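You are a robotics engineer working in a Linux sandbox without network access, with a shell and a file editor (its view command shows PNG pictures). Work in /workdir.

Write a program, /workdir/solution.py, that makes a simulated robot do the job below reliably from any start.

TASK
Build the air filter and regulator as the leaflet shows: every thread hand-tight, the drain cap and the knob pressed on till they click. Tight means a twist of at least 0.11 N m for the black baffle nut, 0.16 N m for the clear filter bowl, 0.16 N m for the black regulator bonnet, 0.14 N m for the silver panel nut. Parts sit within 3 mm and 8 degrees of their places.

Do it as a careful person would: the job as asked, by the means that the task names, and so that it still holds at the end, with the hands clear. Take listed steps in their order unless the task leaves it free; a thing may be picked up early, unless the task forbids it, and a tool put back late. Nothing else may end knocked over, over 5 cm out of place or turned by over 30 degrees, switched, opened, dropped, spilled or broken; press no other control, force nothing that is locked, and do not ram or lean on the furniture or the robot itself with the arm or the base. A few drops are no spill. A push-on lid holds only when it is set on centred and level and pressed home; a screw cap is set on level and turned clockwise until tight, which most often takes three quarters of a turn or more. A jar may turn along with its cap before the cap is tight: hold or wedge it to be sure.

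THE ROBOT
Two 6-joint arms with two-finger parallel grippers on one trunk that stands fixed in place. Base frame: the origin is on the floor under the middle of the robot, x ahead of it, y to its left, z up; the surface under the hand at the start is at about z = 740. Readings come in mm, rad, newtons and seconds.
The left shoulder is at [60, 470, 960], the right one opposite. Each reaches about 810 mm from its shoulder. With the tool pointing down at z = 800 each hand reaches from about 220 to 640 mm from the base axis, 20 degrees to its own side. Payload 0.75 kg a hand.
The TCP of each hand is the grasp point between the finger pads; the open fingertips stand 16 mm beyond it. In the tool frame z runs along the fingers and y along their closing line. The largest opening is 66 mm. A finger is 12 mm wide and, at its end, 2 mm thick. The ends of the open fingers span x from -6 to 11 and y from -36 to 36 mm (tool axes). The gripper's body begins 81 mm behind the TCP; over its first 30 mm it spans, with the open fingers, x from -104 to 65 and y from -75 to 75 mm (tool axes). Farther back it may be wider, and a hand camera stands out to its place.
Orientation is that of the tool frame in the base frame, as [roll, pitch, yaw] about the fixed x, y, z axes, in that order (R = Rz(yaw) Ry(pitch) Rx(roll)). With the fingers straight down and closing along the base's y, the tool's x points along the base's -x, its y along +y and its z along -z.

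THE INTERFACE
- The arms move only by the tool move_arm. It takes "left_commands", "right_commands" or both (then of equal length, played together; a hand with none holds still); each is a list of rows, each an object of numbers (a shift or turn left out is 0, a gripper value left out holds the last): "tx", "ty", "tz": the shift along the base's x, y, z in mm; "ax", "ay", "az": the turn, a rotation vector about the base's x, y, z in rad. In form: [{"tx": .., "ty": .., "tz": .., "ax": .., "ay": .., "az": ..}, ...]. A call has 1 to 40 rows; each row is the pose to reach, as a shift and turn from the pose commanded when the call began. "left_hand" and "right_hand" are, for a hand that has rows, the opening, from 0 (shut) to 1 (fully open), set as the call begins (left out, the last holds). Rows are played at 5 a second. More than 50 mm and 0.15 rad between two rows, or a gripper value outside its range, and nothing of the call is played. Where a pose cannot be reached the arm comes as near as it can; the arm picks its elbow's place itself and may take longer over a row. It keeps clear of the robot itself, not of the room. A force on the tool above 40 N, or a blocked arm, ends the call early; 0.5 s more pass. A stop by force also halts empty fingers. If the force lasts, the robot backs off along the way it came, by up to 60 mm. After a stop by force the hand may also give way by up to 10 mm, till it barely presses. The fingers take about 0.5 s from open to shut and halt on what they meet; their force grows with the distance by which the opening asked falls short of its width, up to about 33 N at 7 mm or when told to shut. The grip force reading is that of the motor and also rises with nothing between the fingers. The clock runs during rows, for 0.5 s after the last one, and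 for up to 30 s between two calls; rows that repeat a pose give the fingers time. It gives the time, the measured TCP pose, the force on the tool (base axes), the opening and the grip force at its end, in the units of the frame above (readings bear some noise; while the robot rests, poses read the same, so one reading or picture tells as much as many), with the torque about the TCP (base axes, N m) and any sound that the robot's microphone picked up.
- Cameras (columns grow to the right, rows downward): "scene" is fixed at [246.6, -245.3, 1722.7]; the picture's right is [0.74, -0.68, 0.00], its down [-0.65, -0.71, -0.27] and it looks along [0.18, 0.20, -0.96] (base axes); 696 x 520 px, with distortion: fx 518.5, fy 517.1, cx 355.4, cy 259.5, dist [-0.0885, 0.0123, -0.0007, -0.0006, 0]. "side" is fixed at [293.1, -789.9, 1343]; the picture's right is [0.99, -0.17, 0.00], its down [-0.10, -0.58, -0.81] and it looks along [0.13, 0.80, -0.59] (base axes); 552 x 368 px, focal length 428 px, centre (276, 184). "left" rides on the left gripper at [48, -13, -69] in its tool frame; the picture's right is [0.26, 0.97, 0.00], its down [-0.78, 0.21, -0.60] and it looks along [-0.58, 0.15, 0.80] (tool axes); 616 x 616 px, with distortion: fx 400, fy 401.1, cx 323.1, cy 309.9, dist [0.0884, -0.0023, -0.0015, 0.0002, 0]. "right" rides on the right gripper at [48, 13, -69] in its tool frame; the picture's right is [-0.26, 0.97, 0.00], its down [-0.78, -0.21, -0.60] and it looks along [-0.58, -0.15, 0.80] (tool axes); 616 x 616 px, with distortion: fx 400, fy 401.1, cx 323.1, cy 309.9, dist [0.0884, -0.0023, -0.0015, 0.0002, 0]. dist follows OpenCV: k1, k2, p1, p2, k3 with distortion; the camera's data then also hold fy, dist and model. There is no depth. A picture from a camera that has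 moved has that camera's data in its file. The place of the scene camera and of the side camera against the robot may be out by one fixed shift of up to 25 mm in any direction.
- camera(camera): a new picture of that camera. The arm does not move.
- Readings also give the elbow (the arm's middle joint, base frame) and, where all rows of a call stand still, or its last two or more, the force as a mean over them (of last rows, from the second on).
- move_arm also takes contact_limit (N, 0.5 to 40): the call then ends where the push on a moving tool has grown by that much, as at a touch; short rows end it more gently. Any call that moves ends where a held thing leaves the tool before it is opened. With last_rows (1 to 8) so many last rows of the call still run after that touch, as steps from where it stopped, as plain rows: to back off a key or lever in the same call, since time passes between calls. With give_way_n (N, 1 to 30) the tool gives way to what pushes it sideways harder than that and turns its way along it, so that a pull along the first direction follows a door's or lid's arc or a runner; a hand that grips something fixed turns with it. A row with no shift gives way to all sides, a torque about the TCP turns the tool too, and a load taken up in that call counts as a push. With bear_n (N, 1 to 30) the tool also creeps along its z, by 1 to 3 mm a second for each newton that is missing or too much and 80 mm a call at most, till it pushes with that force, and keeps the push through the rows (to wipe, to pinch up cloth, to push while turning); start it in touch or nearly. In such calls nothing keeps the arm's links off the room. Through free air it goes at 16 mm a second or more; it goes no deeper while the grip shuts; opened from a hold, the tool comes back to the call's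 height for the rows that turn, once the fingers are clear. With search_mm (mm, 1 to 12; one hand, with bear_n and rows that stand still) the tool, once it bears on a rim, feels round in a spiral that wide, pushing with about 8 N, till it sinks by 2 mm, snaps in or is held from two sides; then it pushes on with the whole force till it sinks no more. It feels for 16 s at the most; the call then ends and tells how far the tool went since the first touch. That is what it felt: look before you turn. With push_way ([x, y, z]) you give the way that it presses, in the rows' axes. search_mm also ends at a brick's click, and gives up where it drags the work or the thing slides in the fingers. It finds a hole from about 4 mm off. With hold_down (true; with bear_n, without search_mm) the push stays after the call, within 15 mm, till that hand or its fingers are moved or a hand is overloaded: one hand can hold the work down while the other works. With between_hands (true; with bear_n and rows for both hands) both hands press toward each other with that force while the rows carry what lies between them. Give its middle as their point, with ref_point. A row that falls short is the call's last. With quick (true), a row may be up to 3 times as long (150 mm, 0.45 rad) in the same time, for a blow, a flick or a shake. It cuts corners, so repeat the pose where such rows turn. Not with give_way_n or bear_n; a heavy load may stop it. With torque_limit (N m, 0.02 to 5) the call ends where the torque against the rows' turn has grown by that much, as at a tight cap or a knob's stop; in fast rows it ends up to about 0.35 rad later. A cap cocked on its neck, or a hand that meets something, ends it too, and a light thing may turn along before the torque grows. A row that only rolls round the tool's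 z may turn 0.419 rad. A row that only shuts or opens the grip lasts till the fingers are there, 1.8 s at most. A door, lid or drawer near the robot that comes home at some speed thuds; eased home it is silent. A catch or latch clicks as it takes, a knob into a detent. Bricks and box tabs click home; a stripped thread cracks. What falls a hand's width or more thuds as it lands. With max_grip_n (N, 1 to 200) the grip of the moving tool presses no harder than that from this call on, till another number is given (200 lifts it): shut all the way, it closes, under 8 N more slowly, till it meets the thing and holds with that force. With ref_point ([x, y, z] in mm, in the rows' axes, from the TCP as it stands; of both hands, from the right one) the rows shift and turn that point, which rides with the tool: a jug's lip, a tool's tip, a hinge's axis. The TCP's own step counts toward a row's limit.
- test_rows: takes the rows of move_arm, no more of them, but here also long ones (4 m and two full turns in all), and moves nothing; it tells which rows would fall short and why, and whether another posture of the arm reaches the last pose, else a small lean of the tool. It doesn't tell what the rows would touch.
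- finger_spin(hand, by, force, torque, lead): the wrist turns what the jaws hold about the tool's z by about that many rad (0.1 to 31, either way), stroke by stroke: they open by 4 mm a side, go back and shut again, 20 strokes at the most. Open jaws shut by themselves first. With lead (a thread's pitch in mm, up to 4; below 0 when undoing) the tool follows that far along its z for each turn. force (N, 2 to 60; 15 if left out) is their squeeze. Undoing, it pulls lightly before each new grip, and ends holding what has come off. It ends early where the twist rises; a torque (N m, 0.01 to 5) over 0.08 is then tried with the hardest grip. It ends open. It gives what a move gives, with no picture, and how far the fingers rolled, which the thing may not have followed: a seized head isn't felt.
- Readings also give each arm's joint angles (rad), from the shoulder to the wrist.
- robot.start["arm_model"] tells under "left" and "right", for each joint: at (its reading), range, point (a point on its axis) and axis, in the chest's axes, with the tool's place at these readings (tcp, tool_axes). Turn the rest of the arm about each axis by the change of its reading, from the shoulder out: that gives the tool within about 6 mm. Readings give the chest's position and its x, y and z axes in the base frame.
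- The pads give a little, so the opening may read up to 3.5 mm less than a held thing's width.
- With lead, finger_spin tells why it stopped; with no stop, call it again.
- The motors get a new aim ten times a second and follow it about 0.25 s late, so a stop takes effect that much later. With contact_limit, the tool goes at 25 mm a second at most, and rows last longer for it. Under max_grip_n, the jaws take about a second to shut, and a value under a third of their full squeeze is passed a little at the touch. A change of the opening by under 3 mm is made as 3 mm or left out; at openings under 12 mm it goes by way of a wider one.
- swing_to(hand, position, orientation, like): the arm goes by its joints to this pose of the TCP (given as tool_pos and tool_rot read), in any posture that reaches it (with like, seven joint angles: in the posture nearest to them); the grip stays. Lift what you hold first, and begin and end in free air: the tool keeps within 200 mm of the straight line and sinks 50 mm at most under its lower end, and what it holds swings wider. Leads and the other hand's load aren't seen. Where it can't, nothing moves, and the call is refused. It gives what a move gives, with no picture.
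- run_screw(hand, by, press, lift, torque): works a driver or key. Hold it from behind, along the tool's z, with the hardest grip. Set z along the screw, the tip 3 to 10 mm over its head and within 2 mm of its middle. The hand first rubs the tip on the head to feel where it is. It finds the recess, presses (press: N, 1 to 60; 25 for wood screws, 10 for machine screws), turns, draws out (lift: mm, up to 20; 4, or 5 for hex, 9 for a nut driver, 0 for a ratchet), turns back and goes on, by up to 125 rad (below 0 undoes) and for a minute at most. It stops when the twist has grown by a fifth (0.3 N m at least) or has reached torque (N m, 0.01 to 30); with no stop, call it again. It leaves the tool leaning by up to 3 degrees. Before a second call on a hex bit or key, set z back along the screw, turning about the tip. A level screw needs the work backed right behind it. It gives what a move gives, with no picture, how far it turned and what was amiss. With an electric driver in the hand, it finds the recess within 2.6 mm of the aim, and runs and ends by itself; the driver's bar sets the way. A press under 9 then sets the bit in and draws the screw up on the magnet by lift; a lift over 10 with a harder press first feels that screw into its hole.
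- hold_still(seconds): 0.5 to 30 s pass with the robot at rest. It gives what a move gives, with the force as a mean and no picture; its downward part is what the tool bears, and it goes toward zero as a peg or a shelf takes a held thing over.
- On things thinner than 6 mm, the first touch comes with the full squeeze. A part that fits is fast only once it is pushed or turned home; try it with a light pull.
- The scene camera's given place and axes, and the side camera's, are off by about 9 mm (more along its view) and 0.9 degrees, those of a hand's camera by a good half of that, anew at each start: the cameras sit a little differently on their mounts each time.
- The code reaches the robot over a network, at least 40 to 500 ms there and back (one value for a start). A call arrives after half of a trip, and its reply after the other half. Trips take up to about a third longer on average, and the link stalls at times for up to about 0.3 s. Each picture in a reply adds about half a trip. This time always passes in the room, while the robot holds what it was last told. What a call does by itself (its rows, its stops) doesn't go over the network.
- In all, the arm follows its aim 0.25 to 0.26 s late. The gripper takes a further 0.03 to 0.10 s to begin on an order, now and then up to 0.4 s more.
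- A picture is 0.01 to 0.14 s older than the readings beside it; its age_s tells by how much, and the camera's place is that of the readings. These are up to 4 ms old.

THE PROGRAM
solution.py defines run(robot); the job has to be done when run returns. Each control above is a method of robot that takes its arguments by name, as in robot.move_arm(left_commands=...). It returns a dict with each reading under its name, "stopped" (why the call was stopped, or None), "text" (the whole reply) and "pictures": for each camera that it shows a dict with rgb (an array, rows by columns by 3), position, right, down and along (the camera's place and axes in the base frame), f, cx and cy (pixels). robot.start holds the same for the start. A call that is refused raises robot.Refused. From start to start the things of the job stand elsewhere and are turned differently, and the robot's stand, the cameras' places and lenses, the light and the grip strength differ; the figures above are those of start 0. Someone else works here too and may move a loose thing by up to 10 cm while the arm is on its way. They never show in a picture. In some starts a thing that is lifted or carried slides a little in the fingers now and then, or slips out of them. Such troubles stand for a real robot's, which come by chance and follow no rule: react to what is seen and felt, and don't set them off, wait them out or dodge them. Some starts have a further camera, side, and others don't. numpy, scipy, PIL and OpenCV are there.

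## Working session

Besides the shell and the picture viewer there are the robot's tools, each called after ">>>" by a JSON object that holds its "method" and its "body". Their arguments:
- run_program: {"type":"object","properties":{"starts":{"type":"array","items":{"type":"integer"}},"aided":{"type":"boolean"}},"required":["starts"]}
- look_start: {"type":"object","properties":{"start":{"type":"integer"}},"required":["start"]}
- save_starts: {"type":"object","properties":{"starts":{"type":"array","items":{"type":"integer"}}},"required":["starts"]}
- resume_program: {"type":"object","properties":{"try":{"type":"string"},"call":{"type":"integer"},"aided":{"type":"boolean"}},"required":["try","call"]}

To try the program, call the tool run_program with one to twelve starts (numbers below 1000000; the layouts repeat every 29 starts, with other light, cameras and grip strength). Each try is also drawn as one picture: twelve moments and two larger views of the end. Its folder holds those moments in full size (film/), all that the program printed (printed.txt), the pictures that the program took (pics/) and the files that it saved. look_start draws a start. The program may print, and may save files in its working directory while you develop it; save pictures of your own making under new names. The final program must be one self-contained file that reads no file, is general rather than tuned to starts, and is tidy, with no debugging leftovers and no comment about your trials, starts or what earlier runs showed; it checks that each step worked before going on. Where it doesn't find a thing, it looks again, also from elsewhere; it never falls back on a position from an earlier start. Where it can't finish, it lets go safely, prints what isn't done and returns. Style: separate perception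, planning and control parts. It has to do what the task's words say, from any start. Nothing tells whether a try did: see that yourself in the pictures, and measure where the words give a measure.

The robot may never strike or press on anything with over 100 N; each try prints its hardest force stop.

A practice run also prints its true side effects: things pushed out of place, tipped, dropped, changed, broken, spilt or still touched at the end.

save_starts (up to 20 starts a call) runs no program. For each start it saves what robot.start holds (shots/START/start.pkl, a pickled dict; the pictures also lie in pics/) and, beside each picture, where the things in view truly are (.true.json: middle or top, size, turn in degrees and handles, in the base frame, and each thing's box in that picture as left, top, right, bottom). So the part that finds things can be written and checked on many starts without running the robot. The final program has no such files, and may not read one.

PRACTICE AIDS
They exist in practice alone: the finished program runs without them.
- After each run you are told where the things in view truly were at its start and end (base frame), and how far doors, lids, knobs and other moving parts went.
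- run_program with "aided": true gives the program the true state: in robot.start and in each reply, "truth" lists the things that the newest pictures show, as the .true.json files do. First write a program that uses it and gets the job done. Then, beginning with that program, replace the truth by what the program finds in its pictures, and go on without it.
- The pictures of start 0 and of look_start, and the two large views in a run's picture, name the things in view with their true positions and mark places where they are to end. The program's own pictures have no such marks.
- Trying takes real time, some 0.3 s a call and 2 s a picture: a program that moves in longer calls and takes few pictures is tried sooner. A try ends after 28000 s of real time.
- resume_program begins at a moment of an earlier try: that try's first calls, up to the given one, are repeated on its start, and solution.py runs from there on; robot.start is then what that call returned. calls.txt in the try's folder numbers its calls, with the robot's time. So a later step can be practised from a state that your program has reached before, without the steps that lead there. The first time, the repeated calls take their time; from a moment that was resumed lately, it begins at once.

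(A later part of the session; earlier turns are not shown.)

```bash
cd /workdir && cat src/45_finding.py
```

```text
# =====================================================================================
# Perception: finding the parts that lie about. What differs from the bare mat and table is
# matched with each part's silhouette in the ways it can rest, then with its edges and colour.
# Poses are in the mat's frame. Colours are logarithms of red, green and blue, less the mat's.
# =====================================================================================

WOOD = np.array([0.28, 0.02, -0.21], np.float32)
GROUND = np.array([column for shape in [WORK_AREA, MAT, BODY_SHAPES[0], STANDS[0]]
                   for column in shape.columns(np.eye(4))])
LEANS = np.radians([18, 29, 40])


def paint(canvas, picture, shapes, pose, origin=(0, 0)):
    """Adds the silhouette of shapes that have this pose before the camera."""
    for lump in (lump for shape in shapes for lump in shape.lumps):
        points = apply(pose, lump)
        points = points[points[:, 2] > 4]
        if len(points) > 2:
            pixels = np.clip(picture.project(points) - origin, -3000, 3000)
            cv2.fillConvexPoly(canvas, cv2.convexHull(np.rint(pixels * 8).astype(np.int32)), 1, shift=3)
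    return canvas


@lru_cache(maxsize=None)
def disc(radius):
    return cv2.getStructuringElement(cv2.MORPH_ELLIPSE, (2 * radius + 1,) * 2)


def grown(mask, pixels):
    return cv2.dilate(mask.astype(np.uint8), disc(pixels)) > 0


def within(block, points):
    return ((points > block.low) & (points < block.high))[..., :2].all(-1)


def likeness(kind, colours):
    """From 0 to 1, how well colours go with a part."""
    own = np.array(kind.colours)
    change = colours[..., None, :] - own
    hue = change.std(-1) / (0.07 + 0.25 * own.std(-1))
    return np.exp(-(hue ** 2 + (change.mean(-1) / (0.7 if kind.shiny else 0.4)) ** 2) / 2).max(-1)


@dataclass
class Rest:
    """A way in which a part may lie: how it is turned, on what, and how sure that makes its pose."""
    kind: Kind
    rotation: np.ndarray
    ground: float
    spread: tuple
    leaning: bool = False
    askew: bool = False

    @cached_property
    def level(self):
        """The height of the part's middle."""
        return self.ground - ((self.kind.shape.rings - UP * self.kind.height / 2) @ self.rotation[2]).min()

    def along(self, eye, ray):
        middle = eye + ray * (self.level - eye[2]) / min(ray[2], -0.05)
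        return frame(middle - self.rotation[:, 2] * self.kind.height / 2, self.rotation)

    def odds(self, pose):
        """Near 1 for a pose that is usual, not sunk into the ground, and borne by it."""
        points = apply(pose, self.kind.shape.rings.reshape(-1, 3))
        outside = np.maximum(beside(GROUND, points), points[:, 2:] - GROUND[:, 6])
        if self.askew:
            return 0.65 * np.exp(-(max(-outside.min() - 1.5, 0) / 5) ** 2)
        if self.leaning:
            unborne = outside[:, 1].min() - 1
        else:
            unborne = beside(GROUND[GROUND[:, 6] == self.ground], apply(pose, UP * self.kind.height / 2)).min()
        return (1.0 if self.rotation[2, 2] > 0.7 else 0.8) * np.exp(-(max(-outside.min() - 1.5, unborne, 0) / 5) ** 2)


def rotations_at(tilt, step):
    """Rotations with this tilt whose axes are about a step apart."""
    return about_z(np.linspace(0, 2 * np.pi, int(2 * np.pi * np.sin(tilt) / step) + 1, False)) @ about_y(tilt)


def all_tilts(kind):
    return np.radians(np.arange(0, 91 if kind.reversible else 181, 18))


def rests_near(kind, point, tilts):
    """The ways in which a part may rest about here at these tilts, or with None propped up
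    anyhow, in lists of those that differ only a little."""
    around = point + about_z(np.arange(8) * np.pi / 4)[:, :, 0] * (10 + 0.3 * kind.height)
    grounds = np.where(beside(GROUND, np.vstack([around, point])) <= 0, GROUND[:, 6], -np.inf).max(1)
    grounds = np.unique(grounds[np.isfinite(grounds)])
    if tilts is None:
        for ground, tilt in product(grounds, all_tilts(kind)):
            yield [Rest(kind, rotation, ground, (3, 3, 2, 0.15, 0.15, 0.15), askew=True)
                   for rotation in rotations_at(tilt, 0.4)]
        return
    count = 24 if kind.height > 50 else 12
    for ground, tilt in product(grounds, tilts):
        if np.sin(tilt) < 0.01:
            yield [Rest(kind, about_y(tilt), ground, (3, 3, 0.6, 0.006, 0.006, 0))]
        else:
            yield [Rest(kind, about_z(heading) @ about_y(tilt), ground, (3, 3, 0.8, 0.04, 0.04, 0.17))
                   for heading in np.arange(count // 2 if kind.reversible else count) * 2 * np.pi / count]
    outward = (point - np.clip(point, MAT.low + kind.radius, MAT.high - kind.radius))[:2]
    if min(tilts, default=1) < 0.01 and max(kind.radius - 10, 0) < np.linalg.norm(outward) < 2 * kind.radius + 10:
        yield [Rest(kind, about_z(np.arctan2(*outward[::-1])) @ about_y(lean), WORK_AREA.high[2],
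                    (3, 3, 1.5, 0.12, 0.12, 0), leaning=True) for lean in LEANS]


@dataclass
class Find:
    rest: Rest
    pose: np.ndarray
    merit: float
    close: bool = False

    @property
    def middle(self):
        return apply(self.pose, UP * self.rest.kind.height / 2)

    def overlaps(self, other):
        mine, theirs = (np.array(find.rest.kind.shape.columns(find.pose)) for find in (self, other))
        return beside(mine, theirs).min() < 0 or beside(theirs, mine).min() < 0


class Clutter:
    """What a hand's picture shows besides the mat, the table and all that is known."""

    def __init__(self, scene, hand, picture):
        self.picture, camera = picture, scene.hands[hand].camera
        self.mat = scene.mat.seen_from(camera)
        self.blockers = scene.blockers(hand, None)
        size = picture.rgb.shape[:2]
        self.eye = inverse(self.mat)[:3, 3]
        self.rays = picture.rays(np.indices(size)[::-1].reshape(2, -1).T).reshape(*size, 3) @ self.mat[:3, :3]
        on_mat, on_table = (self.eye + self.rays * (self.eye[2] - top) / np.maximum(-self.rays[..., 2:], 1e-3)
                            for top in (MAT.high[2], WORK_AREA.high[2]))
        mat = within(MAT, on_mat)
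        wood = within(WORK_AREA, on_table) & ~mat & ~within(MAT, on_table)
        self.scale = picture.focal[0] / (self.eye[2] - MAT.high[2])

        model = scene.hands[hand]
        self.hidden = paint(np.zeros(size, np.uint8), picture, model.tool.shapes, model.tool.seen_from(camera)) > 0
        known = paint(np.zeros(size, np.uint8), picture, LEAFLET + STANDS[1:], self.mat)
        for shape, pose in self.blockers:
            paint(known, picture, [] if shape is MAT_CORE else [shape], pose)
        self.open = ~grown(known, 3) & (mat | within(WORK_AREA, on_table))
        margin = int(1.5 + 1.5 * self.scale)
        mat, wood = ~grown(~mat, margin), ~grown(~wood, margin)

        light = self.light(mat & self.open, wood & self.open)
        self.colour, self.mat_colour = picture.colours - light, np.median(light, axis=(0, 1))
        hue = WOOD - WOOD.mean()
        woodiness = np.where(mat | wood, wood, np.clip(self.colour @ hue / (hue @ hue), 0, 1)).astype(np.float32)
        oddness = self.oddness(self.colour - woodiness[..., None] * WOOD, np.where(mat, 0.045, 0.11), 0.65)
        self.odd = np.where(self.open, np.clip(oddness - 0.5, 0, 1), 0.5).astype(np.float32)

    @staticmethod
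    def oddness(change, tint, shade):
        """Over 1 where a change of colour is more than shade or grain can make."""
        brighter = change.mean(-1)
        hue = np.linalg.norm(change - brighter[..., None], axis=-1)
        return np.hypot(hue / (tint + 0.12 * np.abs(brighter)), brighter / np.where(brighter > 0, 0.27, shade))

    def light(self, mat, wood):
        """The colour that the mat would have at each pixel."""
        bare = (self.picture.colours - wood[..., None] * WOOD)[::4, ::4]
        ground = (mat | wood)[::4, ::4]
        light = np.median(bare[ground], axis=0) if ground.any() else np.zeros(3)
        for tint, span in ((0.16, 60), (0.1, 30), (0.07, 16)):
            weight = (ground & (self.oddness(bare - light, tint, 0.3) < 1.0)).astype(np.float32)
            blur = partial(cv2.GaussianBlur, ksize=(0, 0), sigmaX=span * self.scale / 4)
            light = (blur(bare * weight[..., None]) + 0.02 * light) / (blur(weight) + 0.02)[..., None]
        return cv2.resize(light.astype(np.float32), mat.shape[::-1])

    def shows(self, points, radius):
        """Whether each of these places is in clear and near view, with so much room round it."""
        points = apply(self.mat, points)
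        pixels = np.rint(self.picture.project(points)).astype(int)
        inside = self.picture.contains(pixels) & (points[:, 2] > 0) & (np.linalg.norm(points, axis=1) < 430)
        room = cv2.distanceTransform(np.pad(~self.hidden, 1).astype(np.uint8), cv2.DIST_L2, 3)
        pixels[~inside] = 0
        return inside & (room[pixels[:, 1], pixels[:, 0]] * points[:, 2] > radius * self.picture.focal[0])

    def patches(self):
        """The pixels (columns and rows) of each odd patch that is large enough for a part."""
        odd = cv2.medianBlur(self.odd, 5) > 0.5
        count, labels = cv2.connectedComponents(grown(odd, 2).astype(np.uint8))
        pixels, labels = np.argwhere(odd)[:, ::-1], labels[odd]
        patches = (pixels[labels == label] for label in range(1, count))
        return [patch for patch in patches if len(patch) > 25 * self.scale ** 2]

    def silhouette(self, kind, pose):
        """A part's silhouette with a border, and the pixel at which the middle of that is."""
        seen = self.mat @ pose
        middle = apply(seen, UP * kind.height / 2)
        pixel = np.rint(self.picture.project(middle)).astype(int)
        half = int(min(np.abs(self.picture.project(apply(seen, kind.shape.rings)) - pixel).max() * 1.1, 330)) + 4
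        canvas = np.zeros((2 * half + 1,) * 2, np.uint8)
        return paint(canvas, self.picture, [kind.shape], seen, pixel - half), pixel

    @staticmethod
    def around(image, low, high, fill):
        """The part of an image from one pixel to another, filled out where it has none."""
        size = np.array(image.shape[1::-1])
        first, last = np.clip(low, 0, size), np.clip(high + 1, 0, size)
        part = np.full((*(high + 1 - low)[::-1], *image.shape[2:]), fill, image.dtype)
        if (last > first).all():
            (a, b), (c, d) = first - low, last - low
            part[b:d, a:c] = image[first[1]:last[1], first[0]:last[0]]
        return part

    @staticmethod
    def rims(inside, fineness=30):
        """A band within a silhouette's edge, and one outside it."""
        width = max(3, len(inside) // fineness)
        return (inside - cv2.erode(inside, disc(width)),
                cv2.dilate(inside, disc(width + 1)) - cv2.dilate(inside, disc(1)))

    def match(self, rest, low, high):
        """Where between two pixels a part's rim best has odd pixels inside it and plain ones outside."""
        middle = (low + high) // 2
        inside, _ = self.silhouette(rest.kind, rest.along(self.eye, self.rays[middle[1], middle[0]]))
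        inner, outer = (band.astype(np.float32) / max(int(band.sum()), 1) for band in self.rims(inside, 16))
        half = len(inside) // 2
        merits = cv2.matchTemplate(self.around(self.odd, low - half, high + half, 0.5), inner - outer, cv2.TM_CCORR)
        row, column = np.unravel_index(merits.argmax(), merits.shape)
        return Find(rest, rest.along(self.eye, self.rays[low[1] + row, low[0] + column]), float(merits.max()))

    def looks_like(self, kind, pose):
        """How much the pixels in and round a part's silhouette speak for it."""
        inside, pixel = self.silhouette(kind, pose)
        odd, open_, colour = (self.around(image, pixel - len(inside) // 2, pixel + len(inside) // 2, 0)
                              for image in (self.odd, self.open, self.colour))
        inner, outer = (odd[(band > 0) & open_] for band in self.rims(inside))
        weights = cv2.erode(inside, disc(1)) * open_ * odd ** 2
        if min(len(inner), len(outer), weights.sum()) < 8:
            return 0.0
        shown = len(inner) / self.rims(inside)[0].sum()
        return float(np.sqrt(max(inner.mean() - outer.mean(), 0) * shown)
                     * likeness(kind, np.average(colour, (0, 1), weights)))

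    def confirmed(self, find):
        """The find with its pose fitted to the edges, and a merit that counts them too."""
        rest, axes = find.rest, np.kron(np.eye(2), self.mat[:3, :3])
        sighting = EdgeFit(self.picture, [rest.kind.shape], self.blockers).best(
            self.mat @ find.pose, axes @ np.diag(np.square(rest.spread)) @ axes.T)
        if sighting is None:
            return Find(rest, find.pose, 0.0)
        pose = inverse(self.mat) @ sighting.pose
        edges = max(sighting.merit / np.sqrt(rest.kind.crisp) - 0.35, 0) / 0.5 * (1 - np.exp(-sighting.samples / 30))
        return Find(rest, pose, self.looks_like(rest.kind, pose) * edges * rest.odds(pose))

    def finds_at(self, patch, kind, tilts):
        low, high = patch.min(0), patch.max(0)
        ray = self.rays[tuple((low + high)[::-1] // 2)]
        point = self.eye + ray * (min(kind.radius, kind.height / 2) - 8 - self.eye[2]) / min(ray[2], -0.05)
        radius = kind.radius * self.picture.focal[0] / np.linalg.norm(point - self.eye)
        if (likeness(kind, self.colour[patch[:, 1], patch[:, 0]]) > 0.2).sum() > 0.45 * radius ** 2:
            for rests in rests_near(kind, point, tilts):
                find = max((self.match(rest, low, high) for rest in rests), key=lambda find: find.merit)
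                if find.merit > 0.12 and self.looks_like(kind, find.pose) * find.rest.odds(find.pose) > 0.18:
                    yield self.confirmed(find)

    def finds(self, kinds, closely=None):
        """All that may be one of these parts, or with closely all near that spot. Away from
        it, odd ways to lie are tried only where standing explains little."""
        finds, near, thorough = [], [], closely is not None
        for patch in self.patches():
            if thorough:
                spot = apply(self.mat, closely)
                apart = np.linalg.norm(patch - self.picture.project(spot), axis=1).min()
                if apart * spot[2] > 25 * self.picture.focal[0]:
                    continue
            standing = [find for kind in kinds for find in self.finds_at(patch, kind, kind.rests[:1])]
            best = max(standing, key=lambda find: find.merit, default=None)
            finds += standing
            if (thorough or best is None or best.merit < 0.5
                    or self.silhouette(best.rest.kind, best.pose)[0].sum() < 0.6 * len(patch)):
                finds += [find for kind in kinds for find in self.finds_at(patch, kind, kind.rests[1:])]
            near.append(patch)
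        if thorough and len(kinds) == 1 and not any(find.merit > 0.45 for find in finds):
            finds += [find for patch in near for find in self.finds_at(patch, kinds[0], None)]
        return finds


def sorted_out(finds, least):
    """The best finds such that no part is found twice and no two in the same place."""
    chosen = []
    for find in sorted(finds, key=lambda find: -find.merit):
        if find.merit > least and not any(find.rest.kind is other.rest.kind or find.overlaps(other) for other in chosen):
            chosen.append(find)
    return chosen


class Hunt:
    """Finds a part in any pose on or about the body, where two pictures agree on its edges and colour."""

    CELL = 36
    GRID = np.array(list(product(np.linspace(-CELL / 2, CELL / 2, 13), repeat=3)))

    def __init__(self, scene, part, pictures):
        self.scene, self.part, self.kind, self.pictures = scene, part, part.kind, pictures
        self.bodies = {hand: scene.body.seen_from(scene.hands[hand].camera) for hand in pictures}
        self.alike = {hand: cv2.GaussianBlur(np.minimum(2 * likeness(
            self.kind, picture.colours - scene.hands[hand].mat_colour), 1), (0, 0), 1.5)
            for hand, picture in pictures.items()}

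    def promise(self, hand, pose, shifts):
        """How much a picture speaks for a pose that is moved by each of these shifts."""
        picture, seen = self.pictures[hand], self.bodies[hand] @ pose
        fit = EdgeFit(picture, [self.kind.shape])
        outline = fit.outline(seen)
        if len(outline) < fit.FEWEST_SAMPLES:
            return np.zeros(len(shifts))
        pixels, normals, _ = fit.linearised(outline[::len(outline) // 70 + 1], seen)
        middle = apply(seen, UP * self.kind.height / 2)
        moves = (picture.project(middle + shifts @ self.bodies[hand][:3, :3].T) - picture.project(middle))[:, None]
        surface = (picture.project(apply(seen, self.kind.shape.surface[::7])) + moves).astype(np.float32)
        colour = cv2.remap(self.alike[hand], surface[..., 0], surface[..., 1], cv2.INTER_NEAREST).mean(1)
        return picture.edge_likeness(pixels + moves, normals, 3).mean(1) * np.minimum(colour, 0.6)

    def leads(self, middle):
        """The best place in a cell for each way that the part may be turned."""
        for rotation in np.vstack([rotations_at(tilt, 0.33) for tilt in all_tilts(self.kind)]):
            pose = frame(middle - rotation[:, 2] * self.kind.height / 2, rotation)
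            promise = np.prod([self.promise(hand, pose, self.GRID) for hand in self.pictures], 0)
            yield promise.max(), shifted(pose, self.GRID[promise.argmax()])

    def fitted(self, pose):
        """The pose fitted to each picture in turn, and how well the worst bears it out."""
        merits, doubt = {}, np.diag(np.repeat([2.5, 0.13], 3) ** 2)
        for hand, picture in 2 * list(self.pictures.items()):
            body, axes = self.bodies[hand], np.kron(np.eye(2), self.bodies[hand][:3, :3])
            self.part.lies(self.scene.body, pose, np.zeros(6))
            fit = EdgeFit(picture, [self.kind.shape], self.scene.blockers(hand, self.part), sample_gap=3)
            sighting = fit.best(body @ pose, axes @ doubt @ axes.T)
            if sighting is None:
                return 0.0, pose
            pose = inverse(body) @ sighting.pose
            doubt = np.linalg.inv(np.linalg.inv(doubt) + 0.3 * axes.T @ sighting.information @ axes)
            merits[hand] = (sighting.merit / self.kind.crisp * (1 - np.exp(-sighting.samples / 20))
                            * min(2 * self.scene.colour_fits(hand, picture, self.part), 1))
        return min(merits.values()), pose

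    def best(self, cells):
        """The best merit and pose, in the body's frame, of the part with its middle in one of these cells."""
        leads = sorted((lead for cell in cells for lead in self.leads(cell)), key=lambda lead: -lead[0])
        return max((self.fitted(pose) for _, pose in leads[:6 + len(cells)]), key=lambda fit: fit[0])

    @classmethod
    def cells_over(cls, kind):
        low = kind.seat + kind.height / 2 - 4
        return [kind.axis + UP * (height + cls.CELL / 2)
                for height in np.arange(low, kind.entry + kind.reach, cls.CELL)]

    @classmethod
    def cells_on_body(cls, kind):
        """Those in which a part may rest on the plate or a block, or lean on them."""
        columns = np.array([column for shape in BODY_SHAPES[:4] for column in shape.columns(np.eye(4))])
        spots = cls.CELL * np.array(list(product(np.arange(-1.5, 2), np.arange(-2.5, 3), [0])))
        return [spot + UP * (top + max(kind.radius, 14)) for spot, gaps in zip(spots, beside(columns, spots))
                for top, near in ((columns[0, 6], gaps[1:3].min() > -8), (columns[1, 6], gaps[1:].min() < 12)) if near]
```

```bash
cd /workdir && cat src/50_planning.py src/60_control.py
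```

```text
# =====================================================================================
# Planning: where the gripper has room, and how a part gets from where it is to its seat
# =====================================================================================

TILTS = np.radians(np.arange(-180, 180, 5))
SPINS = np.radians(np.arange(0, 360, 10))
PLAIN_MANNERS = np.array([(spin, 0, 0) for spin in SPINS])  # spin, further tilt and cant
ALL_MANNERS = np.radians(list(product(range(0, 360, 5), (0, 2.5), range(-36, 37, 12))))


class Obstacles:
    """The room, the body and the known parts, as upright columns. Parts may be thought away, or built in."""

    def __init__(self, scene, without=(), built=()):
        things = [(ROOM_SHAPES, np.eye(4)), (BODY_SHAPES + STANDS + LEAFLET + [STUD_ROOM], scene.body.pose)]
        things += [(part.shapes, part.pose) for part in scene.parts if part.known and part not in without]
        things += [(part.shapes, scene.seat_of(part.kind)) for part in built]
        self.columns = np.array([column for shapes, pose in things for shape in shapes
                                 for column in shape.columns(pose)], np.float32)

    def distance(self, points):
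        """How far each point is from the nearest column, up to 30 mm."""
        points, nearest = points.astype(np.float32), np.full(points.shape[:-1], 30, np.float32)
        middle = points.reshape(-1, 3).sum(0) / max(nearest.size, 1)
        spread = np.linalg.norm(points[..., :2] - middle[:2], axis=-1).max(initial=0)
        for column in self.columns[beside(self.columns, middle) < spread + 30]:
            low = points[..., 2] < column[6] + 30
            off, above = beside(column, points[low])[:, 0], points[low][:, 2] - column[6]
            nearest[low] = np.minimum(nearest[low], np.where(off > 0, np.hypot(off, np.maximum(above, 0)), above))
        return nearest


@lru_cache(maxsize=None)
def gripper_skin(hand, opening):
    """Points on the gripper, and how much room each wants."""
    fingers = [shape.skin(9) for shape in finger_shapes(opening)]
    points = np.vstack(fingers + [shape.skin(14) for shape in GRIPPER_SHAPES[hand]])
    points = points[points[:, 2] > -150]
    return points, np.clip(0.06 * (17 - points[:, 2]), 0.2, 5)


def crowding(obstacles, hand, opening, tools):
    """The cost of having the gripper in each of these poses."""
    def room(points, tools):
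        return obstacles.distance(points @ np.swapaxes(tools[:, :3, :3], 1, 2) + tools[:, None, :3, 3])

    points, wanted = gripper_skin(hand, round(opening))
    cost, tips = np.full(len(tools), np.inf), points[:, 2] > 10
    hopeful = (room(points[::17], tools) > wanted[::17] - 1.5).all(1)
    spare = room(points, tools[hopeful]) - wanted
    lack = np.maximum(-spare.min(1), 0)
    cost[hopeful] = (2 * np.exp(-spare[:, ~tips].min(1) / 4) + np.exp(-spare[:, tips].min(1) / 1.5)
                     + np.where(lack < 1.5, 4 * lack, np.inf))
    return cost


def strain(angles):
    """The cost of an arm's posture: it is least sure when stretched, or with its wrist wound up."""
    cost = (6 * np.maximum(1.1 - angles[..., 2], 0) ** 2 + 4 * np.maximum(0.5 - angles[..., 4], 0) ** 2
            + 0.05 * (angles[..., 3] ** 2 + angles[..., 5] ** 2))
    return np.where(joint_room(angles) > 0, cost, np.inf)


@dataclass
class Grasp:
    """The tool leans from the part's axis by the tilt, toward the spin. With a cant, the closing
    line is not square to the axis, and the part swings round as the fingers shut."""
    hand: str
    hold: Hold
    tilt: float
    spin: float
    cant: float = 0.0

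    @property
    def opening(self):
        return min(self.hold.width + self.hold.room, FULL_OPENING)

    @property
    def pinch(self):
        """The point of the part's axis at the height of the hold, in the tool's frame."""
        across = TIP_MIDDLE + np.copysign(self.hold.across, self.tilt + 0.01)
        return np.stack(np.broadcast_arrays(across, self.hold.aside, 17 - self.hold.depth), -1)

    @property
    def tool(self):
        """In the part's frame."""
        return (frame(UP * self.hold.height, about_z(self.spin))
                @ frame((0, -self.hold.aside, 0), about_x(self.cant) @ about_y(np.pi - self.tilt))
                @ frame(-self.pinch * [1, 0, 1]))


class Access:
    """How well a part in some pose can be taken or left: costs by hand, hold, tilt and manner."""

    def __init__(self, scene, obstacles, pose, holds, manners=PLAIN_MANNERS, lift=40.0, tilts=(-4, 4)):
        self.holds, self.pose, self.manners = holds, pose, manners
        self.costs = np.full((len(HANDS), len(holds), len(TILTS), len(manners)), np.inf)
        spin, nod, cant = np.broadcast_to(manners.T[:, None], (3, *self.costs.shape[2:]))
        tilt = TILTS[:, None] + nod
        for (i, hand), (j, hold) in product(enumerate(HANDS), enumerate(holds)):
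            grasps = Grasp(hand, hold, tilt, spin, cant)
            tools = pose @ grasps.tool
            lean, slope = np.arccos(np.clip(-tools[..., 2, 2], -1, 1)), np.abs(tools[..., 2, 1])
            cost = lean ** 2 + 10 * slope ** 2 + 10 * cant ** 2 + hold.dislike
            fit = ((lean < 1.1) & (slope < 0.6) & (tilt > tilts[0]) & (tilt < tilts[1])
                   & (np.abs(cant) * hold.width < 7) & (np.abs(tilt) >= hold.tilts[0]) & (np.abs(tilt) < hold.tilts[1]))
            for rise in (0, lift):
                cost[fit] += strain(scene.hands[hand].angles_for(shifted(tools[fit], rise * UP))) / 2
                fit &= np.isfinite(cost)
            self.costs[i, j][fit] = cost[fit] + crowding(obstacles, hand, grasps.opening, tools[fit])
        self.best = self.costs.min(-1)

    def grasp(self, index):
        hand, hold, tilt = index
        spin, nod, cant = self.manners[self.costs[index].argmin()]
        return Grasp(HANDS[hand], self.holds[hold], TILTS[tilt] + nod, spin, cant)


def access_where_it_lies(scene, obstacles, part):
    """In plain ways if they are easy, else in all ways, and if need be with a snug hold."""
    holds = part.kind.holds
    snug = [replace(hold, depth=1, room=5, dislike=hold.dislike + 1.5) for hold in holds]
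    tried = []
    for options in ((holds, PLAIN_MANNERS), (holds, ALL_MANNERS), (snug, ALL_MANNERS)):
        tried.append(Access(scene, obstacles, part.pose, *options))
        if tried[-1].best.min() < 3.5:
            break
    return min(tried, key=lambda access: access.best.min())


class Carry:
    """The best way to take a part from one pose and leave it in another."""

    EFFORT = 1.5

    def __init__(self, source, goal, to_seat=False):
        costs = source.best + goal.best
        index = np.unravel_index(costs.argmin(), costs.shape)
        self.cost, self.to_seat = costs[index] + self.EFFORT, to_seat
        self.take, self.leave, self.goal = source.grasp(index), goal.grasp(index), goal


def free_places(scene, obstacles, kind, rotations, count):
    """Poses in which a part, turned in one of these ways, could rest at roomy spots of the mat."""
    grid = np.array(list(product(np.arange(-160, 50, 12), np.arange(-270, 310, 12), [0])))
    grid = apply(scene.body.pose, grid[(grid > MAT.low + kind.reach)[:, :2].all(1)
                                       & (grid < MAT.high - kind.reach)[:, :2].all(1)])
    standing = obstacles.columns[obstacles.columns[:, 6] > MAT_TOP + 2]
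    room = beside(standing, grid).min(1)
    for _ in range(count):
        spot = grid[room.argmax()].copy()
        room[np.linalg.norm(grid - spot, axis=1) < 70] = 0
        for rotation in rotations:
            pose = Rest(kind, rotation, MAT_TOP, ()).along(spot, -UP)
            if beside(standing, apply(pose, kind.shape.rings)).min() > 10:
                yield pose


def best_carry(scene, kind, here, obstacles, to_seat):
    """The next carry on a part's way to its seat: there at once, or to stand or lie on the mat."""
    access, least = partial(Access, scene, obstacles, holds=kind.holds), here.best.min()
    if np.isinf(least):
        return None
    seat = access(scene.seat_of(kind, kind.seat + kind.proud), lift=kind.entry - kind.seat + 15, tilts=(-0.3, 0.9))
    totals, stands = {}, []
    if to_seat:
        carry = Carry(here, seat, to_seat)
        totals[carry] = carry.cost
    side = about_y(min(kind.rests, key=lambda tilt: abs(tilt - np.pi / 2)))
    for rotations, count, enough in (([np.eye(3)], 5, 5), (about_z(np.arange(8) * np.pi / 4) @ side, 3, 11)):
        if min(totals.values(), default=np.inf) < least + enough:
            break
        places = [access(pose) for pose in free_places(scene, obstacles, kind, rotations, count)]
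        for place in places:
            onward = [Carry(place, stand).cost + Carry(stand, seat).cost for stand in stands]
            carry = Carry(here, place)
            totals[carry] = carry.cost + min(Carry(place, seat).cost, place.best.min() + 14, *onward)
        stands = places
    return min((carry for carry in totals if np.isfinite(carry.cost)), key=totals.get, default=None)


def plan_carry(scene, part, to_seat=True):
    obstacles = Obstacles(scene, [part])
    return best_carry(scene, part.kind, access_where_it_lies(scene, obstacles, part), obstacles, to_seat)


def plan_clearing(scene, part):
    """A carry that takes a part from where the growing assembly would come to bar it, if it lies there."""
    before = scene.parts[:scene.parts.index(part)]
    later = Access(scene, Obstacles(scene, [part, *before], before), part.pose, part.kind.holds).best.min()
    if later < 3.5:
        return None
    here = access_where_it_lies(scene, Obstacles(scene, [part]), part)
    if here.best.min() > later - 0.5:
        return None
    return best_carry(scene, part.kind, here, Obstacles(scene, [part], before), to_seat=False)


def plan_stroke(scene, part):
    """The grasps, in clockwise order, of the widest easy stroke that turns a part on its thread."""
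    kind = part.kind
    holds = [Hold(hold.height - hold.depth, hold.width, 0, across=0) for hold in kind.holds if not hold.aside]
    access = Access(scene, Obstacles(scene, [part]), scene.seat_of(kind), holds, lift=12, tilts=(-0.01, 0.9))
    worths = 4.5 - np.minimum(access.costs, 100)
    runs = [sum(np.roll(worths, back, -1) for back in range(count)) for count in range(4, 15)]
    extra, hand, hold, tilt, first = np.unravel_index(np.argmax(runs), np.shape(runs))
    if np.max(runs) < -50:
        raise Setback("there is no room to turn it")
    return [Grasp(HANDS[hand], holds[hold], TILTS[tilt], spin)
            for spin in SPINS[first] - np.arange(0, SPINS[extra + 3] + 0.02, 0.12)]


def plan_push(scene, part):
    access = Access(scene, Obstacles(scene, [part]), scene.seat_of(part.kind), [part.kind.push],
                    lift=25, tilts=(0.15, 0.7))
    if np.isinf(access.best.min()):
        raise Setback("there is no room to press it")
    return access.grasp(np.unravel_index(access.best.argmin(), access.best.shape))


def cruise_height(scene, held):
    """The height of the tool at which it, and what it holds, pass over everything."""
    top = max([scene.body.pose[2, 3] + STUD_TOP] + [
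        column[-1] for part in scene.parts if part.known and part is not held
        for column in part.kind.shape.columns(part.pose)])
    return top + 45 + (0 if held is None else np.linalg.norm(held.seen_from(held.parent)[:3, 3]))


def flight(model, goal, height):
    """Joint angles that take a tool straight up to the height, across, and straight down to the goal."""
    def climb(tool):
        rise = max(height - tool[2, 3], 0)
        return shifted(tool, np.outer(np.linspace(0, rise, int(rise / 25) + 2), UP))

    up, down = climb(model.tool.pose), climb(goal)[::-1]
    ends = model.angles_for(np.array([up[-1], down[0]]))
    across = model.truly_at(np.linspace(*ends, int(np.abs(ends[1] - ends[0]).max() / 0.12) + 2))
    across[:, 2, 3] = np.maximum(across[:, 2, 3], np.linspace(*across[[0, -1], 2, 3], len(across)))
    poses = np.concatenate([up, across, down])
    moves = np.r_[False, np.abs(np.diff(poses, axis=0)).max((1, 2)) > 0.02]
    return np.clip(model.angles_for(poses[moves] if moves.any() else poses[-1:]), *JOINT_RANGE)


def plan_view(scene, hand, point, distance, elevation, heading=None):
    """A tool pose from which its camera sees a point above the fingers, as near to the wish as may be."""
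    model, obstacles = scene.hands[hand], Obstacles(scene)
    outward = np.arctan2(*(point - SHOULDER[hand])[1::-1])
    wish = outward if heading is None else heading
    far, tilt, spin = (grid.ravel() for grid in np.meshgrid(
        distance * np.array([1, 1.15, 1.35, 1.7]), np.radians(np.arange(-25, 66, 5)),
        outward + np.radians(np.arange(-70, 71, 10))))
    camera = model.camera.seen_from(model.tool)
    sight = camera[:3, :3] @ unit([0, -0.36, 1])
    tools = frame(point, tool_axes(spin, tilt)) @ frame(-camera[:3, 3] - np.outer(far, sight))
    steepness = np.arcsin(-(tools[:, :3, :3] @ sight)[:, 2])
    cost = (0.3 * strain(model.angles_for(tools)) + 8 * (steepness - elevation) ** 2
            + 2 * wrap(spin - wish) ** 2 + 3 * (far / distance - 1))
    order = np.argsort(cost)
    points, _ = gripper_skin(hand, round(FULL_OPENING))
    for index in order[np.isfinite(cost[order])]:
        if obstacles.distance(apply(tools[index], points)).min() > 22:
            return tools[index]
    raise Setback("no camera can be brought to look there")


def search_spots():
    """Places in the body's frame that cover where a part may lie."""
    low, high = WORK_AREA.low + [20, 120, 0], WORK_AREA.high - [40, 20, 0]
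    spots = np.array(list(product(*np.linspace(low[:2], high[:2], 21).T, [0])))
    return spots[beside(GROUND[2:3], spots)[:, 0] > 5]


def next_spot(spots, last):
    """Where to look so as to see the most spots, above all those near where something last was."""
    def nearness(points, span):
        return np.exp(-(np.linalg.norm(spots[:, None] - points, axis=2) / span) ** 4)

    worth = 1 + (100 * nearness(np.array(last), 120).max(1) if last else 0.002 * (spots[:, 1] + 450))
    return spots[(worth @ nearness(spots, 150)).argmax()]


def parking(hand):
    return frame(SHOULDER[hand] + [230, 90 * SENSE[hand], 60], tool_axes(0.35 * SENSE[hand], 0.2))


def way_in(scene, kind, height):
    """A part's pose at some height: over what guides it at first, and on the true axis in the end."""
    goal, guide = scene.seat_of(kind, height), scene.guide_of(kind)
    if guide is None:
        return goal
    aside = (apply(guide.pose, UP * guide.kind.height) - goal[:3, 3]) * [1, 1, 0]
    return shifted(goal, aside * np.clip((height - kind.seat) / (kind.entry - kind.seat - 3), 0, 1))


def aligned(tool, part, goal):
    """Where a tool must be for a part, which now has this pose with it, to stand at the goal."""
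    tool = swung(tool, part[:3, 3], turn_between(part[:3, 2], goal[:3, 2]))
    return shifted(tool, goal[:3, 3] - part[:3, 3])


# =====================================================================================
# Control: the arms
# =====================================================================================

def usual_lags(angles):
    """How far each joint rests from its aim after falling, and after rising."""
    out = (UPPER_ARM * np.sin(angles[1] + ELBOW_BEND) + FOREARM * np.sin(angles[1] + angles[2])) / 1000
    return np.array([[3, 8 + 73 * out, 13.5, 3, 3.5, 3.2], [-2.4, -9 + 28 * out, 0, -3, -2.5, -3]]) / 1000


class Arm:
    """Moves a hand to true poses. Each joint trails its aim by a lag that depends on the way
    it last moved, so the aim is led by that much, and the lags are learnt as it goes."""

    def __init__(self, robot, scene, hand):
        self.robot, self.scene, self.hand, self.model = robot, scene, hand, scene.hands[hand]
        self.learnt = np.zeros((2, 6))
        self.aim, self.reply, self.adrift, self.clicked = None, robot.start, True, False
        self.held = self.grasp = self.origin = None

    @property
    def pose(self):
        return self.model.tool.pose

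    def take(self, reply):
        self.reply = reply
        self.clicked |= any(sound in reply["text"] for sound in ("heard: snap", "heard: click"))
        self.scene.follow(reply)

    def look(self):
        return Picture(self.robot.camera(camera=self.hand)["pictures"][self.hand])

    def swing(self, angles):
        """Goes through free air to these angles, after which the aim is known exactly."""
        tool = tool_at(self.hand, angles)
        place = {"position": tool[:3, 3].round(1).tolist(),
                 "orientation": Rotation.from_matrix(tool[:3, :3]).as_euler("xyz").round(3).tolist()}
        self.take(self.robot.swing_to(hand=self.hand, like=np.insert(angles, 2, 0).tolist(), **place))
        rotation = Rotation.from_euler("xyz", place["orientation"]).as_matrix()
        self.aim, self.adrift = joints_for(self.hand, frame(place["position"], rotation)), False

    def paced(self, aims, pace):
        """The aims with more in between, so that no row is too long."""
        rows, last = [], self.aim
        for aim in aims:
            for count in range(1, 200):
                between = np.linspace(last, aim, count + 1)
                tools = tool_at(self.hand, between)
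                steps = np.array([difference(*pair) for pair in zip(tools[1:], tools)])
                if (np.linalg.norm(steps.reshape(-1, 2, 3), axis=2) < [pace, 0.14]).all():
                    break
            rows.extend(between[1:])
            last = aim
        return rows

    def play(self, aims, pace=45, **options):
        aims = self.paced(aims, pace)
        while aims:
            origin = tool_at(self.hand, self.aim)
            steps = (difference(tool_at(self.hand, aim), origin) for aim in aims[:40])
            rows = [dict(zip(("tx", "ty", "tz", "ax", "ay", "az"), step.tolist()))
                    for step in takewhile(lambda step: np.linalg.norm(step[3:]) < 2.8, steps)]
            self.take(self.robot.move_arm(**{self.hand + "_commands": rows}, **options))
            self.aim, aims = aims[len(rows) - 1], aims[len(rows):]
            if any(words in self.reply["text"] for words in ("commanded pose is now", "out of reach")):
                self.aim, self.adrift = self.model.angles - usual_lags(self.model.angles).mean(0), True
                raise Setback(self.reply["stopped"] or "the arm fell short")

    def follow(self, path, rest=2, pace=45, learn=0.25, **options):
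        """Leads the joints along a path of angles. Nothing should be learnt from one that ends in touch."""
        last, joints = self.model.angles, np.arange(6)
        lag, rising, asked, aims = last - self.aim, np.zeros(6, int), np.zeros(6, bool), []
        for angles in path:
            moving = np.abs(angles - last) > 3e-4
            rising, asked = np.where(moving, angles > last, rising), asked | moving
            wanted = np.where(asked, (usual_lags(angles) + self.learnt)[rising, joints], lag)
            if np.abs(wanted - lag).max() > 0.012:
                aims.append(last - lag - 0.8 * (wanted - lag))
            lag, last = wanted, np.where(moving, angles, last)
            aims.append(last - lag)
        self.play(aims + aims[-1:] * rest, pace, **options)
        if not self.adrift:
            self.learnt[rising, joints] += learn * asked * np.clip(self.model.angles - last, -0.01, 0.01)

    def slide(self, goal, stride=20.0, **how):
        """Moves the tool in a straight line."""
        start = self.pose
        step = difference(goal, start)
        count = int(max(np.linalg.norm(step[:3]) / stride, np.linalg.norm(step[3:]) / 0.12)) + 1
        line = np.array([nudged(start, step * share) for share in np.arange(1, count + 1) / count])
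        self.follow(self.model.angles_for(line), **how)

    def reach(self, goal):
        """Slides through free air until the tool is very near the goal."""
        for _ in range(4):
            if np.linalg.norm(difference(self.pose, goal) * np.repeat([1, 30], 3)) < 0.8:
                break
            self.slide(goal, stride=8, learn=0.7)
            self.trace(difference(self.pose, goal))

    def push(self, force, point, over):
        """Adds a downward force at a point of the tool, by straining each joint as much as that
        takes, and steers the point back over a place."""
        jacobian = tool_jacobian(self.hand, self.model.angles)
        wrench = -force / 1000 * np.r_[UP, np.cross(self.pose[:3, :3] @ point, UP)]
        astray = np.r_[(apply(self.pose, point) - over)[:2], np.zeros(4)]
        self.play([self.aim + jacobian.T @ wrench / STIFFNESS - 0.5 * np.linalg.solve(jacobian, astray)] * 3, pace=4)

    def fly(self, goal):
        height = cruise_height(self.scene, self.held)
        if self.adrift:
            self.slide(shifted(self.pose, UP * max(height - self.pose[2, 3], 0)))
            self.swing(np.clip(self.model.angles, *JOINT_RANGE))
        self.follow(flight(self.model, goal, height))

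    def park(self):
        if np.linalg.norm(self.pose[:3, 3] - parking(self.hand)[:3, 3]) > 40:
            self.fly(parking(self.hand))

    def grips(self, hold):
        """Whether the shut fingers are about as far apart as this hold makes them."""
        return max(hold.width - 4.5, 0.8) < self.model.opening < hold.width + 4

    def set_fingers(self, opening, force=200):
        if abs(opening - self.model.opening) < 1 and self.held is None:
            return
        self.play([self.aim] * (7 if force < 200 else 3),
                  **{self.hand + "_hand": float(opening / FULL_OPENING), "max_grip_n": force})
```

```bash
cd /workdir && cat src/65_search.py src/70_handling.py
```

```text
# =====================================================================================
# Control: looking for things
# =====================================================================================

class Crew:
    """Both arms, and the looking that they do."""

    SURE, LIKELY, POSSIBLE = 0.45, 0.22, 0.1

    def __init__(self, robot):
        self.robot, self.scene = robot, Scene(robot.start)
        self.arms = {hand: Arm(robot, self.scene, hand) for hand in HANDS}
        self.upset = False

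    def other(self, arm):
        return next(other for other in self.arms.values() if other is not arm)

    def pictures(self, arms):
        """New pictures by hand, from which it has been taken in where the body is."""
        pictures = {arm.hand: arm.look() for arm in arms}
        self.scene.sight_in(pictures, self.scene.body, 0.6)
        return pictures

    def look(self, arms, part):
        """Takes in where a part is, and says how many of these hands' cameras showed it as expected."""
        return self.scene.sight_in(self.pictures(arms), part)

    def wake(self):
        """Finds how the cameras sit on the hands, where the body is, and how true the arms are."""
        scene = self.scene
        for hand, arm in self.arms.items():
            mounted = scene.sight_fingers(hand, Picture(self.robot.start["pictures"][hand]))
            arm.swing(joints_for(hand, parking(hand)))
            if not mounted:
                scene.sight_fingers(hand, arm.look())
        if not any(scene.sight_body_from_afar(Picture(self.robot.camera(camera="scene")["pictures"]["scene"]))
                   for _ in range(3)):
            raise Setback("the body is nowhere to be seen")
        for hand, arm in self.arms.items():
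            self.other(arm).park()
            for distance, elevation, heading in ((330, 1.0, None), (250, 0.6, 0)):
                arm.fly(plan_view(scene, hand, apply(scene.body.pose, 50 * UP), distance, elevation, heading))
                self.pictures([arm])

    def view(self, spot, distance, elevation):
        """What a camera sees of a spot in the body's frame."""
        point = apply(self.scene.body.pose, spot)
        arm = min(self.arms.values(), key=lambda arm: np.linalg.norm(point - SHOULDER[arm.hand]))
        self.other(arm).park()
        arm.set_fingers(FULL_OPENING)
        arm.fly(plan_view(self.scene, arm.hand, point, distance, elevation))
        return Clutter(self.scene, arm.hand, self.pictures([arm])[arm.hand])

    def search(self, parts):
        """Looks for parts, first where they were, until each has shown well or no place is left."""
        scene, kinds = self.scene, [part.kind for part in parts]
        last = [apply(inverse(scene.body.pose), part.middle) * [1, 1, 0] for part in parts if part.known]
        for part in parts:
            part.known = False
        spots, finds, leads = search_spots(), [], list(last)
        for _ in range(20 + len(parts)):
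            chosen = sorted_out(finds, self.POSSIBLE)
            doubtful = [find.middle for find in chosen if not find.close and (find.merit < self.SURE or last)]
            all_likely = sum(find.merit > self.LIKELY for find in chosen) == len(parts)
            if leads or doubtful and (all_likely or not len(spots)):
                spot = leads.pop() if leads else doubtful[-1]
                clutter = self.view(spot, 175, 1.1)
                finds = [find for find in finds if np.linalg.norm((find.middle - spot)[:2]) > 25]
                for find in clutter.finds(kinds, closely=spot):
                    find.close = np.linalg.norm((find.middle - spot)[:2]) < 45
                    finds.append(find)
            elif len(spots) and not all_likely:
                spot = next_spot(spots, last)
                clutter = self.view(spot, 320, 1.35)
                finds += clutter.finds(kinds)
                spots = spots[~clutter.shows(spots, 20) & (np.linalg.norm(spots - spot, axis=1) > 50)]
            else:
                break
        for find in sorted_out(finds, self.POSSIBLE):
            part = parts[kinds.index(find.rest.kind)]
            part.lies(scene, find.pose, find.rest.spread)
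        self.trace("found", self.found(parts, finds))


# =====================================================================================
# Control: taking parts, carrying them and setting them on
# =====================================================================================

class Handler(Crew):
    SLIDE = np.array([1.5, 0.3, 2.0, 0.012, 0.05, 0.012])  # of a part in the fingers, in the tool's axes

    def pick(self, part, grasp):
        arm, kind = self.arms[grasp.hand], part.kind
        top = max(column[-1] for column in kind.shape.columns(part.pose))
        over = top - apply(part.pose, UP * grasp.hold.height)[2]
        self.other(arm).park()
        arm.set_fingers(grasp.opening)
        arm.fly(shifted(part.pose @ grasp.tool, UP * (over + 35)))
        if not self.look([arm], part):
            raise Setback("it is not where it was")
        for height in (over + 12, 4):
            arm.slide(shifted(part.pose @ grasp.tool, UP * height), stride=8, learn=0.5)
            self.look([arm], part)
        arm.reach(part.pose @ grasp.tool)
        arm.set_fingers(0, kind.squeeze)
        self.trace("pick", grasp, arm.model.opening)
        if not arm.grips(grasp.hold):
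            raise Setback("the fingers did not get hold of it")
        arm.held, arm.grasp, arm.origin = part, grasp, part.pose
        self.scene.pinched(arm.hand, part, grasp.pinch, grasp.hold.width)
        arm.slide(shifted(arm.pose, UP * 25), stride=8)
        self.find_held(arm, [arm])

    def find_held(self, arm, lookers):
        """Sees how a part sits in the fingers, where it may have slid."""
        pictures = self.pictures(lookers)
        for scale, support in ((1, 0.55), (3, 0.55)):
            arm.model.pinch.loosen(scale * self.SLIDE)
            if self.scene.sight_in(pictures, arm.held, support):
                self.trace("held", scale, difference(arm.model.pinch.correction, np.eye(4)))
                return pictures
        raise Setback("it does not show between the fingers")

    def bring(self, arm, goal, **how):
        arm.slide(aligned(arm.pose, arm.held.pose, goal), **how)

    def carry(self, arm, grasp, goal):
        tool = goal @ grasp.tool
        arm.fly(aligned(tool, tool @ arm.held.seen_from(arm.model.tool), goal))

    def release(self, arm):
        part, arm.held = arm.held, None
        self.scene.let_go(part, (0.7, 0.7, 1.5, 0.02, 0.02, 0))
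        arm.set_fingers(arm.grasp.opening)
        arm.slide(shifted(arm.pose, UP * 30), stride=8)

    def set_down(self, arm, grasp, goal):
        self.other(arm).park()
        self.carry(arm, grasp, shifted(goal, 25 * UP))
        arm.model.pinch.loosen(self.SLIDE)
        self.look([arm], arm.held)
        self.bring(arm, shifted(goal, 5 * UP), stride=8, learn=0.5)
        self.bring(arm, shifted(goal, -0.5 * UP), stride=2, learn=0)
        self.release(arm)

    def watch(self, arm, kind, spin):
        """Sets the other hand's camera to look across what an arm does at a seat."""
        helper = self.other(arm)
        point = self.scene.seat_of(kind, kind.entry)[:3, 3]
        helper.set_fingers(FULL_OPENING)
        helper.fly(plan_view(self.scene, helper.hand, point, 230, 0.35, spin - SENSE[arm.hand] * np.pi / 2))

    def set_on(self, arm, grasp):
        """Lines the held part up under both cameras, lowers it as far as it goes by itself, and leaves it."""
        part, kind, scene = arm.held, arm.held.kind, self.scene
        guide, lookers = scene.guide_of(kind), [arm, self.other(arm)]
        self.carry(arm, grasp, scene.seat_of(kind, kind.entry + 22))
        self.watch(arm, kind, np.arctan2(*(arm.pose[:3, 3] - SHOULDER[arm.hand])[1::-1]))
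        for _ in range(4):
            for above in (9, 3, 3):
                pictures = self.find_held(arm, lookers) if above > 3 else self.pictures(lookers)
                for thing in filter(None, [guide, part if above == 3 else None]):
                    scene.sight_in(pictures, thing)
                arm.reach(aligned(arm.pose, part.pose, way_in(scene, kind, kind.entry + above)))
            self.trace("at", self.off(part), guide and self.off(guide))
            if self.lower(arm, lookers):
                self.release(arm)
                return
            self.bring(arm, way_in(scene, kind, kind.entry + 9), stride=4)
        raise Setback("it does not go on")

    def lower(self, arm, lookers):
        """Lowers the held part step by step, and says whether it went down."""
        part, kind, scene = arm.held, arm.held.kind, self.scene
        first, last = kind.entry - kind.seat, kind.proud + (-1 if kind.twist else 1.2)
        for above in np.r_[np.arange(first - 5, last + 6, -10), last + 3, last]:
            self.bring(arm, way_in(scene, kind, kind.seat + above), stride=3, learn=0)
            if above in (first - 5, last + 3):
                arm.model.pinch.loosen(self.SLIDE / 2)
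                self.look(lookers, part)
            reached = scene.on_seat(part)[0][2]
            self.trace("down", kind.seat + above, self.off(part), arm.reply[arm.hand + "_ft_force"])
            if reached > above + 3.2:
                return reached < first - 40
        return True

    def find_on_stack(self, part, lookers):
        """Looks for a part about its seat, notes whether it sits as it should, and says whether it showed."""
        kind, pictures = part.kind, self.pictures(lookers)
        slack = 0 if part.home else kind.proud
        expected = frame(kind.axis + UP * (kind.seat + 0.8 * slack))
        tipping = 0.025 + 0.1 * slack / kind.radius
        spread = np.array([1.0, 1.0, 1.2 + 0.3 * slack, tipping, tipping, 0])
        for scale, support in ((1, 0.5), (3.5, 0.6)):
            part.lies(self.scene, expected, scale * spread)
            seen = self.scene.sight_in(pictures, part, support)
            if seen:
                break
        offset, lean = self.scene.on_seat(part)
        part.on = bool(seen and np.hypot(*offset[:2]) < 2.4 and offset[2] < slack + 2.5 and lean < 4 * tipping)
        part.home = part.on and (part.home or not kind.proud)
        self.trace("on", seen, part.on, self.off(part), self.tz(kind))
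        return seen

    def examine(self, part):
        """Brings both cameras to a part's seat and looks for it there."""
        point = self.scene.seat_of(part.kind, part.kind.seat + part.kind.height / 2)[:3, 3]
        for arm in self.arms.values():
            arm.park()
        for hand, arm in self.arms.items():
            arm.set_fingers(FULL_OPENING)
            arm.fly(plan_view(self.scene, hand, point, 230, 0.55))
        return self.find_on_stack(part, self.arms.values())


# =====================================================================================
# Control: making parts fast
# =====================================================================================

class Turning:
    """Turns a part down its thread stroke by stroke, until the motors show its twist."""

    def __init__(self, crew, part):
        self.crew, self.scene, self.part, self.kind = crew, crew.scene, part, part.kind
        self.stroke = plan_stroke(self.scene, part)
        self.arm, self.hold = crew.arms[self.stroke[0].hand], self.stroke[0].hold

    @property
    def gap(self):
        return self.scene.on_seat(self.part)[0][2]

    def tools(self, grasps, higher=0.0):
        pose = self.scene.seat_of(self.kind, self.kind.seat + self.gap + higher)
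        return np.array([pose @ grasp.tool for grasp in grasps])

    def stages(self, length):
        """Turns the hand on by stages while it stays on the axis, giving the index reached and the torque."""
        for reached in range(length, len(self.stroke), length):
            path = self.tools(self.stroke[reached + 1 - length:reached + 1], -0.7)
            self.arm.follow(self.arm.model.angles_for(path), rest=0, learn=0)
            yield reached, self.arm.reply[self.arm.hand + "_wrist_torque"][2]
            if np.linalg.norm(difference(self.arm.pose, path[-1])[:2]) > 3.5:
                break

    def go_back(self, reached):
        self.arm.set_fingers(self.stroke[0].opening)
        self.arm.follow(self.arm.model.angles_for(self.tools(self.stroke[reached - 1::-1])))

    def turn_once(self, grip, idle):
        """One stroke. Says whether it met the twist, beyond the idle torques of a stroke with open fingers."""
        self.arm.set_fingers(0, grip)
        if not self.arm.grips(self.hold):
            raise Setback("the fingers did not get hold of it")
        twists = []
        for reached, torque in self.stages(3 if self.gap < 2.5 or len(self.stroke) < 19 else 6):
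            twists.append(torque - np.interp(reached, *idle))
            tight = (twists[-1] > 1.25 * self.kind.twist + 0.04
                     or sum(twists[-3:]) > 3 * (1.1 * self.kind.twist + 0.015))
            if tight:
                break
        self.crew.trace("turn", grip, self.gap, np.round(100 * np.array(twists)).tolist(), self.arm.model.opening)
        self.go_back(reached)
        self.part.loosen((0.1, 0.1, 0.7, 0.002, 0.002, 0))
        return tight

    def tighten(self):
        """Says whether the twist was felt. Else the part is down and turns no farther in a hard grip."""
        arm, clear = self.arm, self.kind.height - self.hold.height + 12
        self.crew.trace("stroke", self.stroke[0], len(self.stroke))
        self.crew.other(arm).park()
        arm.set_fingers(self.stroke[0].opening)
        arm.fly(self.tools(self.stroke, clear)[0])
        self.crew.look([arm], self.part)
        arm.reach(self.tools(self.stroke)[0])
        idle = np.array(list(self.stages(3))).T
        self.go_back(int(idle[0, -1]))
        firm = seated = 0
        for count in range(60):
            grip = (7.5 + max(seated - 3, 0)) * self.kind.twist / (self.hold.width / 1000)
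            firm = firm + 1 if self.turn_once(grip, idle) else 0
            if (firm or count % 2 or self.gap < 2) and not self.crew.look([arm], self.part) and self.gap > 2:
                raise Setback("it is no longer on its thread")
            seated += self.gap < 0.5
            if firm >= 2 or seated > 8:
                break
        arm.slide(self.tools(self.stroke, clear)[0], stride=8)
        self.crew.trace("tight", firm, self.crew.off(self.part), self.crew.tz(self.kind))
        if self.gap > 1.5:
            raise Setback("it does not run down its thread")
        return firm >= 2


def press(crew, part):
    """Presses a part down with the fingertips: a ring until it is seated, a cap harder and harder until it clicks."""
    kind, scene, grasp = part.kind, crew.scene, plan_push(crew.scene, part)
    arm = crew.arms[grasp.hand]

    def tool(above):
        return shifted(scene.seat_of(kind, kind.seat + above), scene.on_seat(part)[0] * [0.5, 0.5, 0]) @ grasp.tool

    crew.other(arm).park()
    arm.set_fingers(grasp.opening)
    arm.fly(tool(kind.proud + 25))
    crew.look([arm], part)
    arm.slide(tool(kind.proud + 8), stride=8, learn=0.5)
    crew.look([arm], part)
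    arm.reach(tool(kind.proud + 3))
    arm.clicked = False
    arm.slide(tool(0), stride=2, learn=0)
    touch = arm.aim
    for _ in range(12 if kind.clicks else 3):
        crew.trace("push", difference(arm.pose, tool(0))[:3], arm.reply[arm.hand + "_ft_force"])
        if arm.clicked or arm.reply[arm.hand + "_ft_force"][2] > 33:
            break
        arm.push(3, grasp.pinch, apply(tool(0), grasp.pinch))
    arm.play([touch], pace=10)
    arm.slide(tool(kind.proud + 25), stride=8)
    part.lies(scene, frame(kind.axis + UP * kind.seat), (0.5, 0.5, 2, 0.04, 0.04, 0))
    seen = crew.look([arm], part)
    crew.trace("pressed", grasp, seen, crew.off(part), crew.tz(kind))
    if not arm.clicked and not (seen and scene.on_seat(part)[0][2] < (0.4 if kind.clicks else 2)):
        raise Setback("it did not go home")
```

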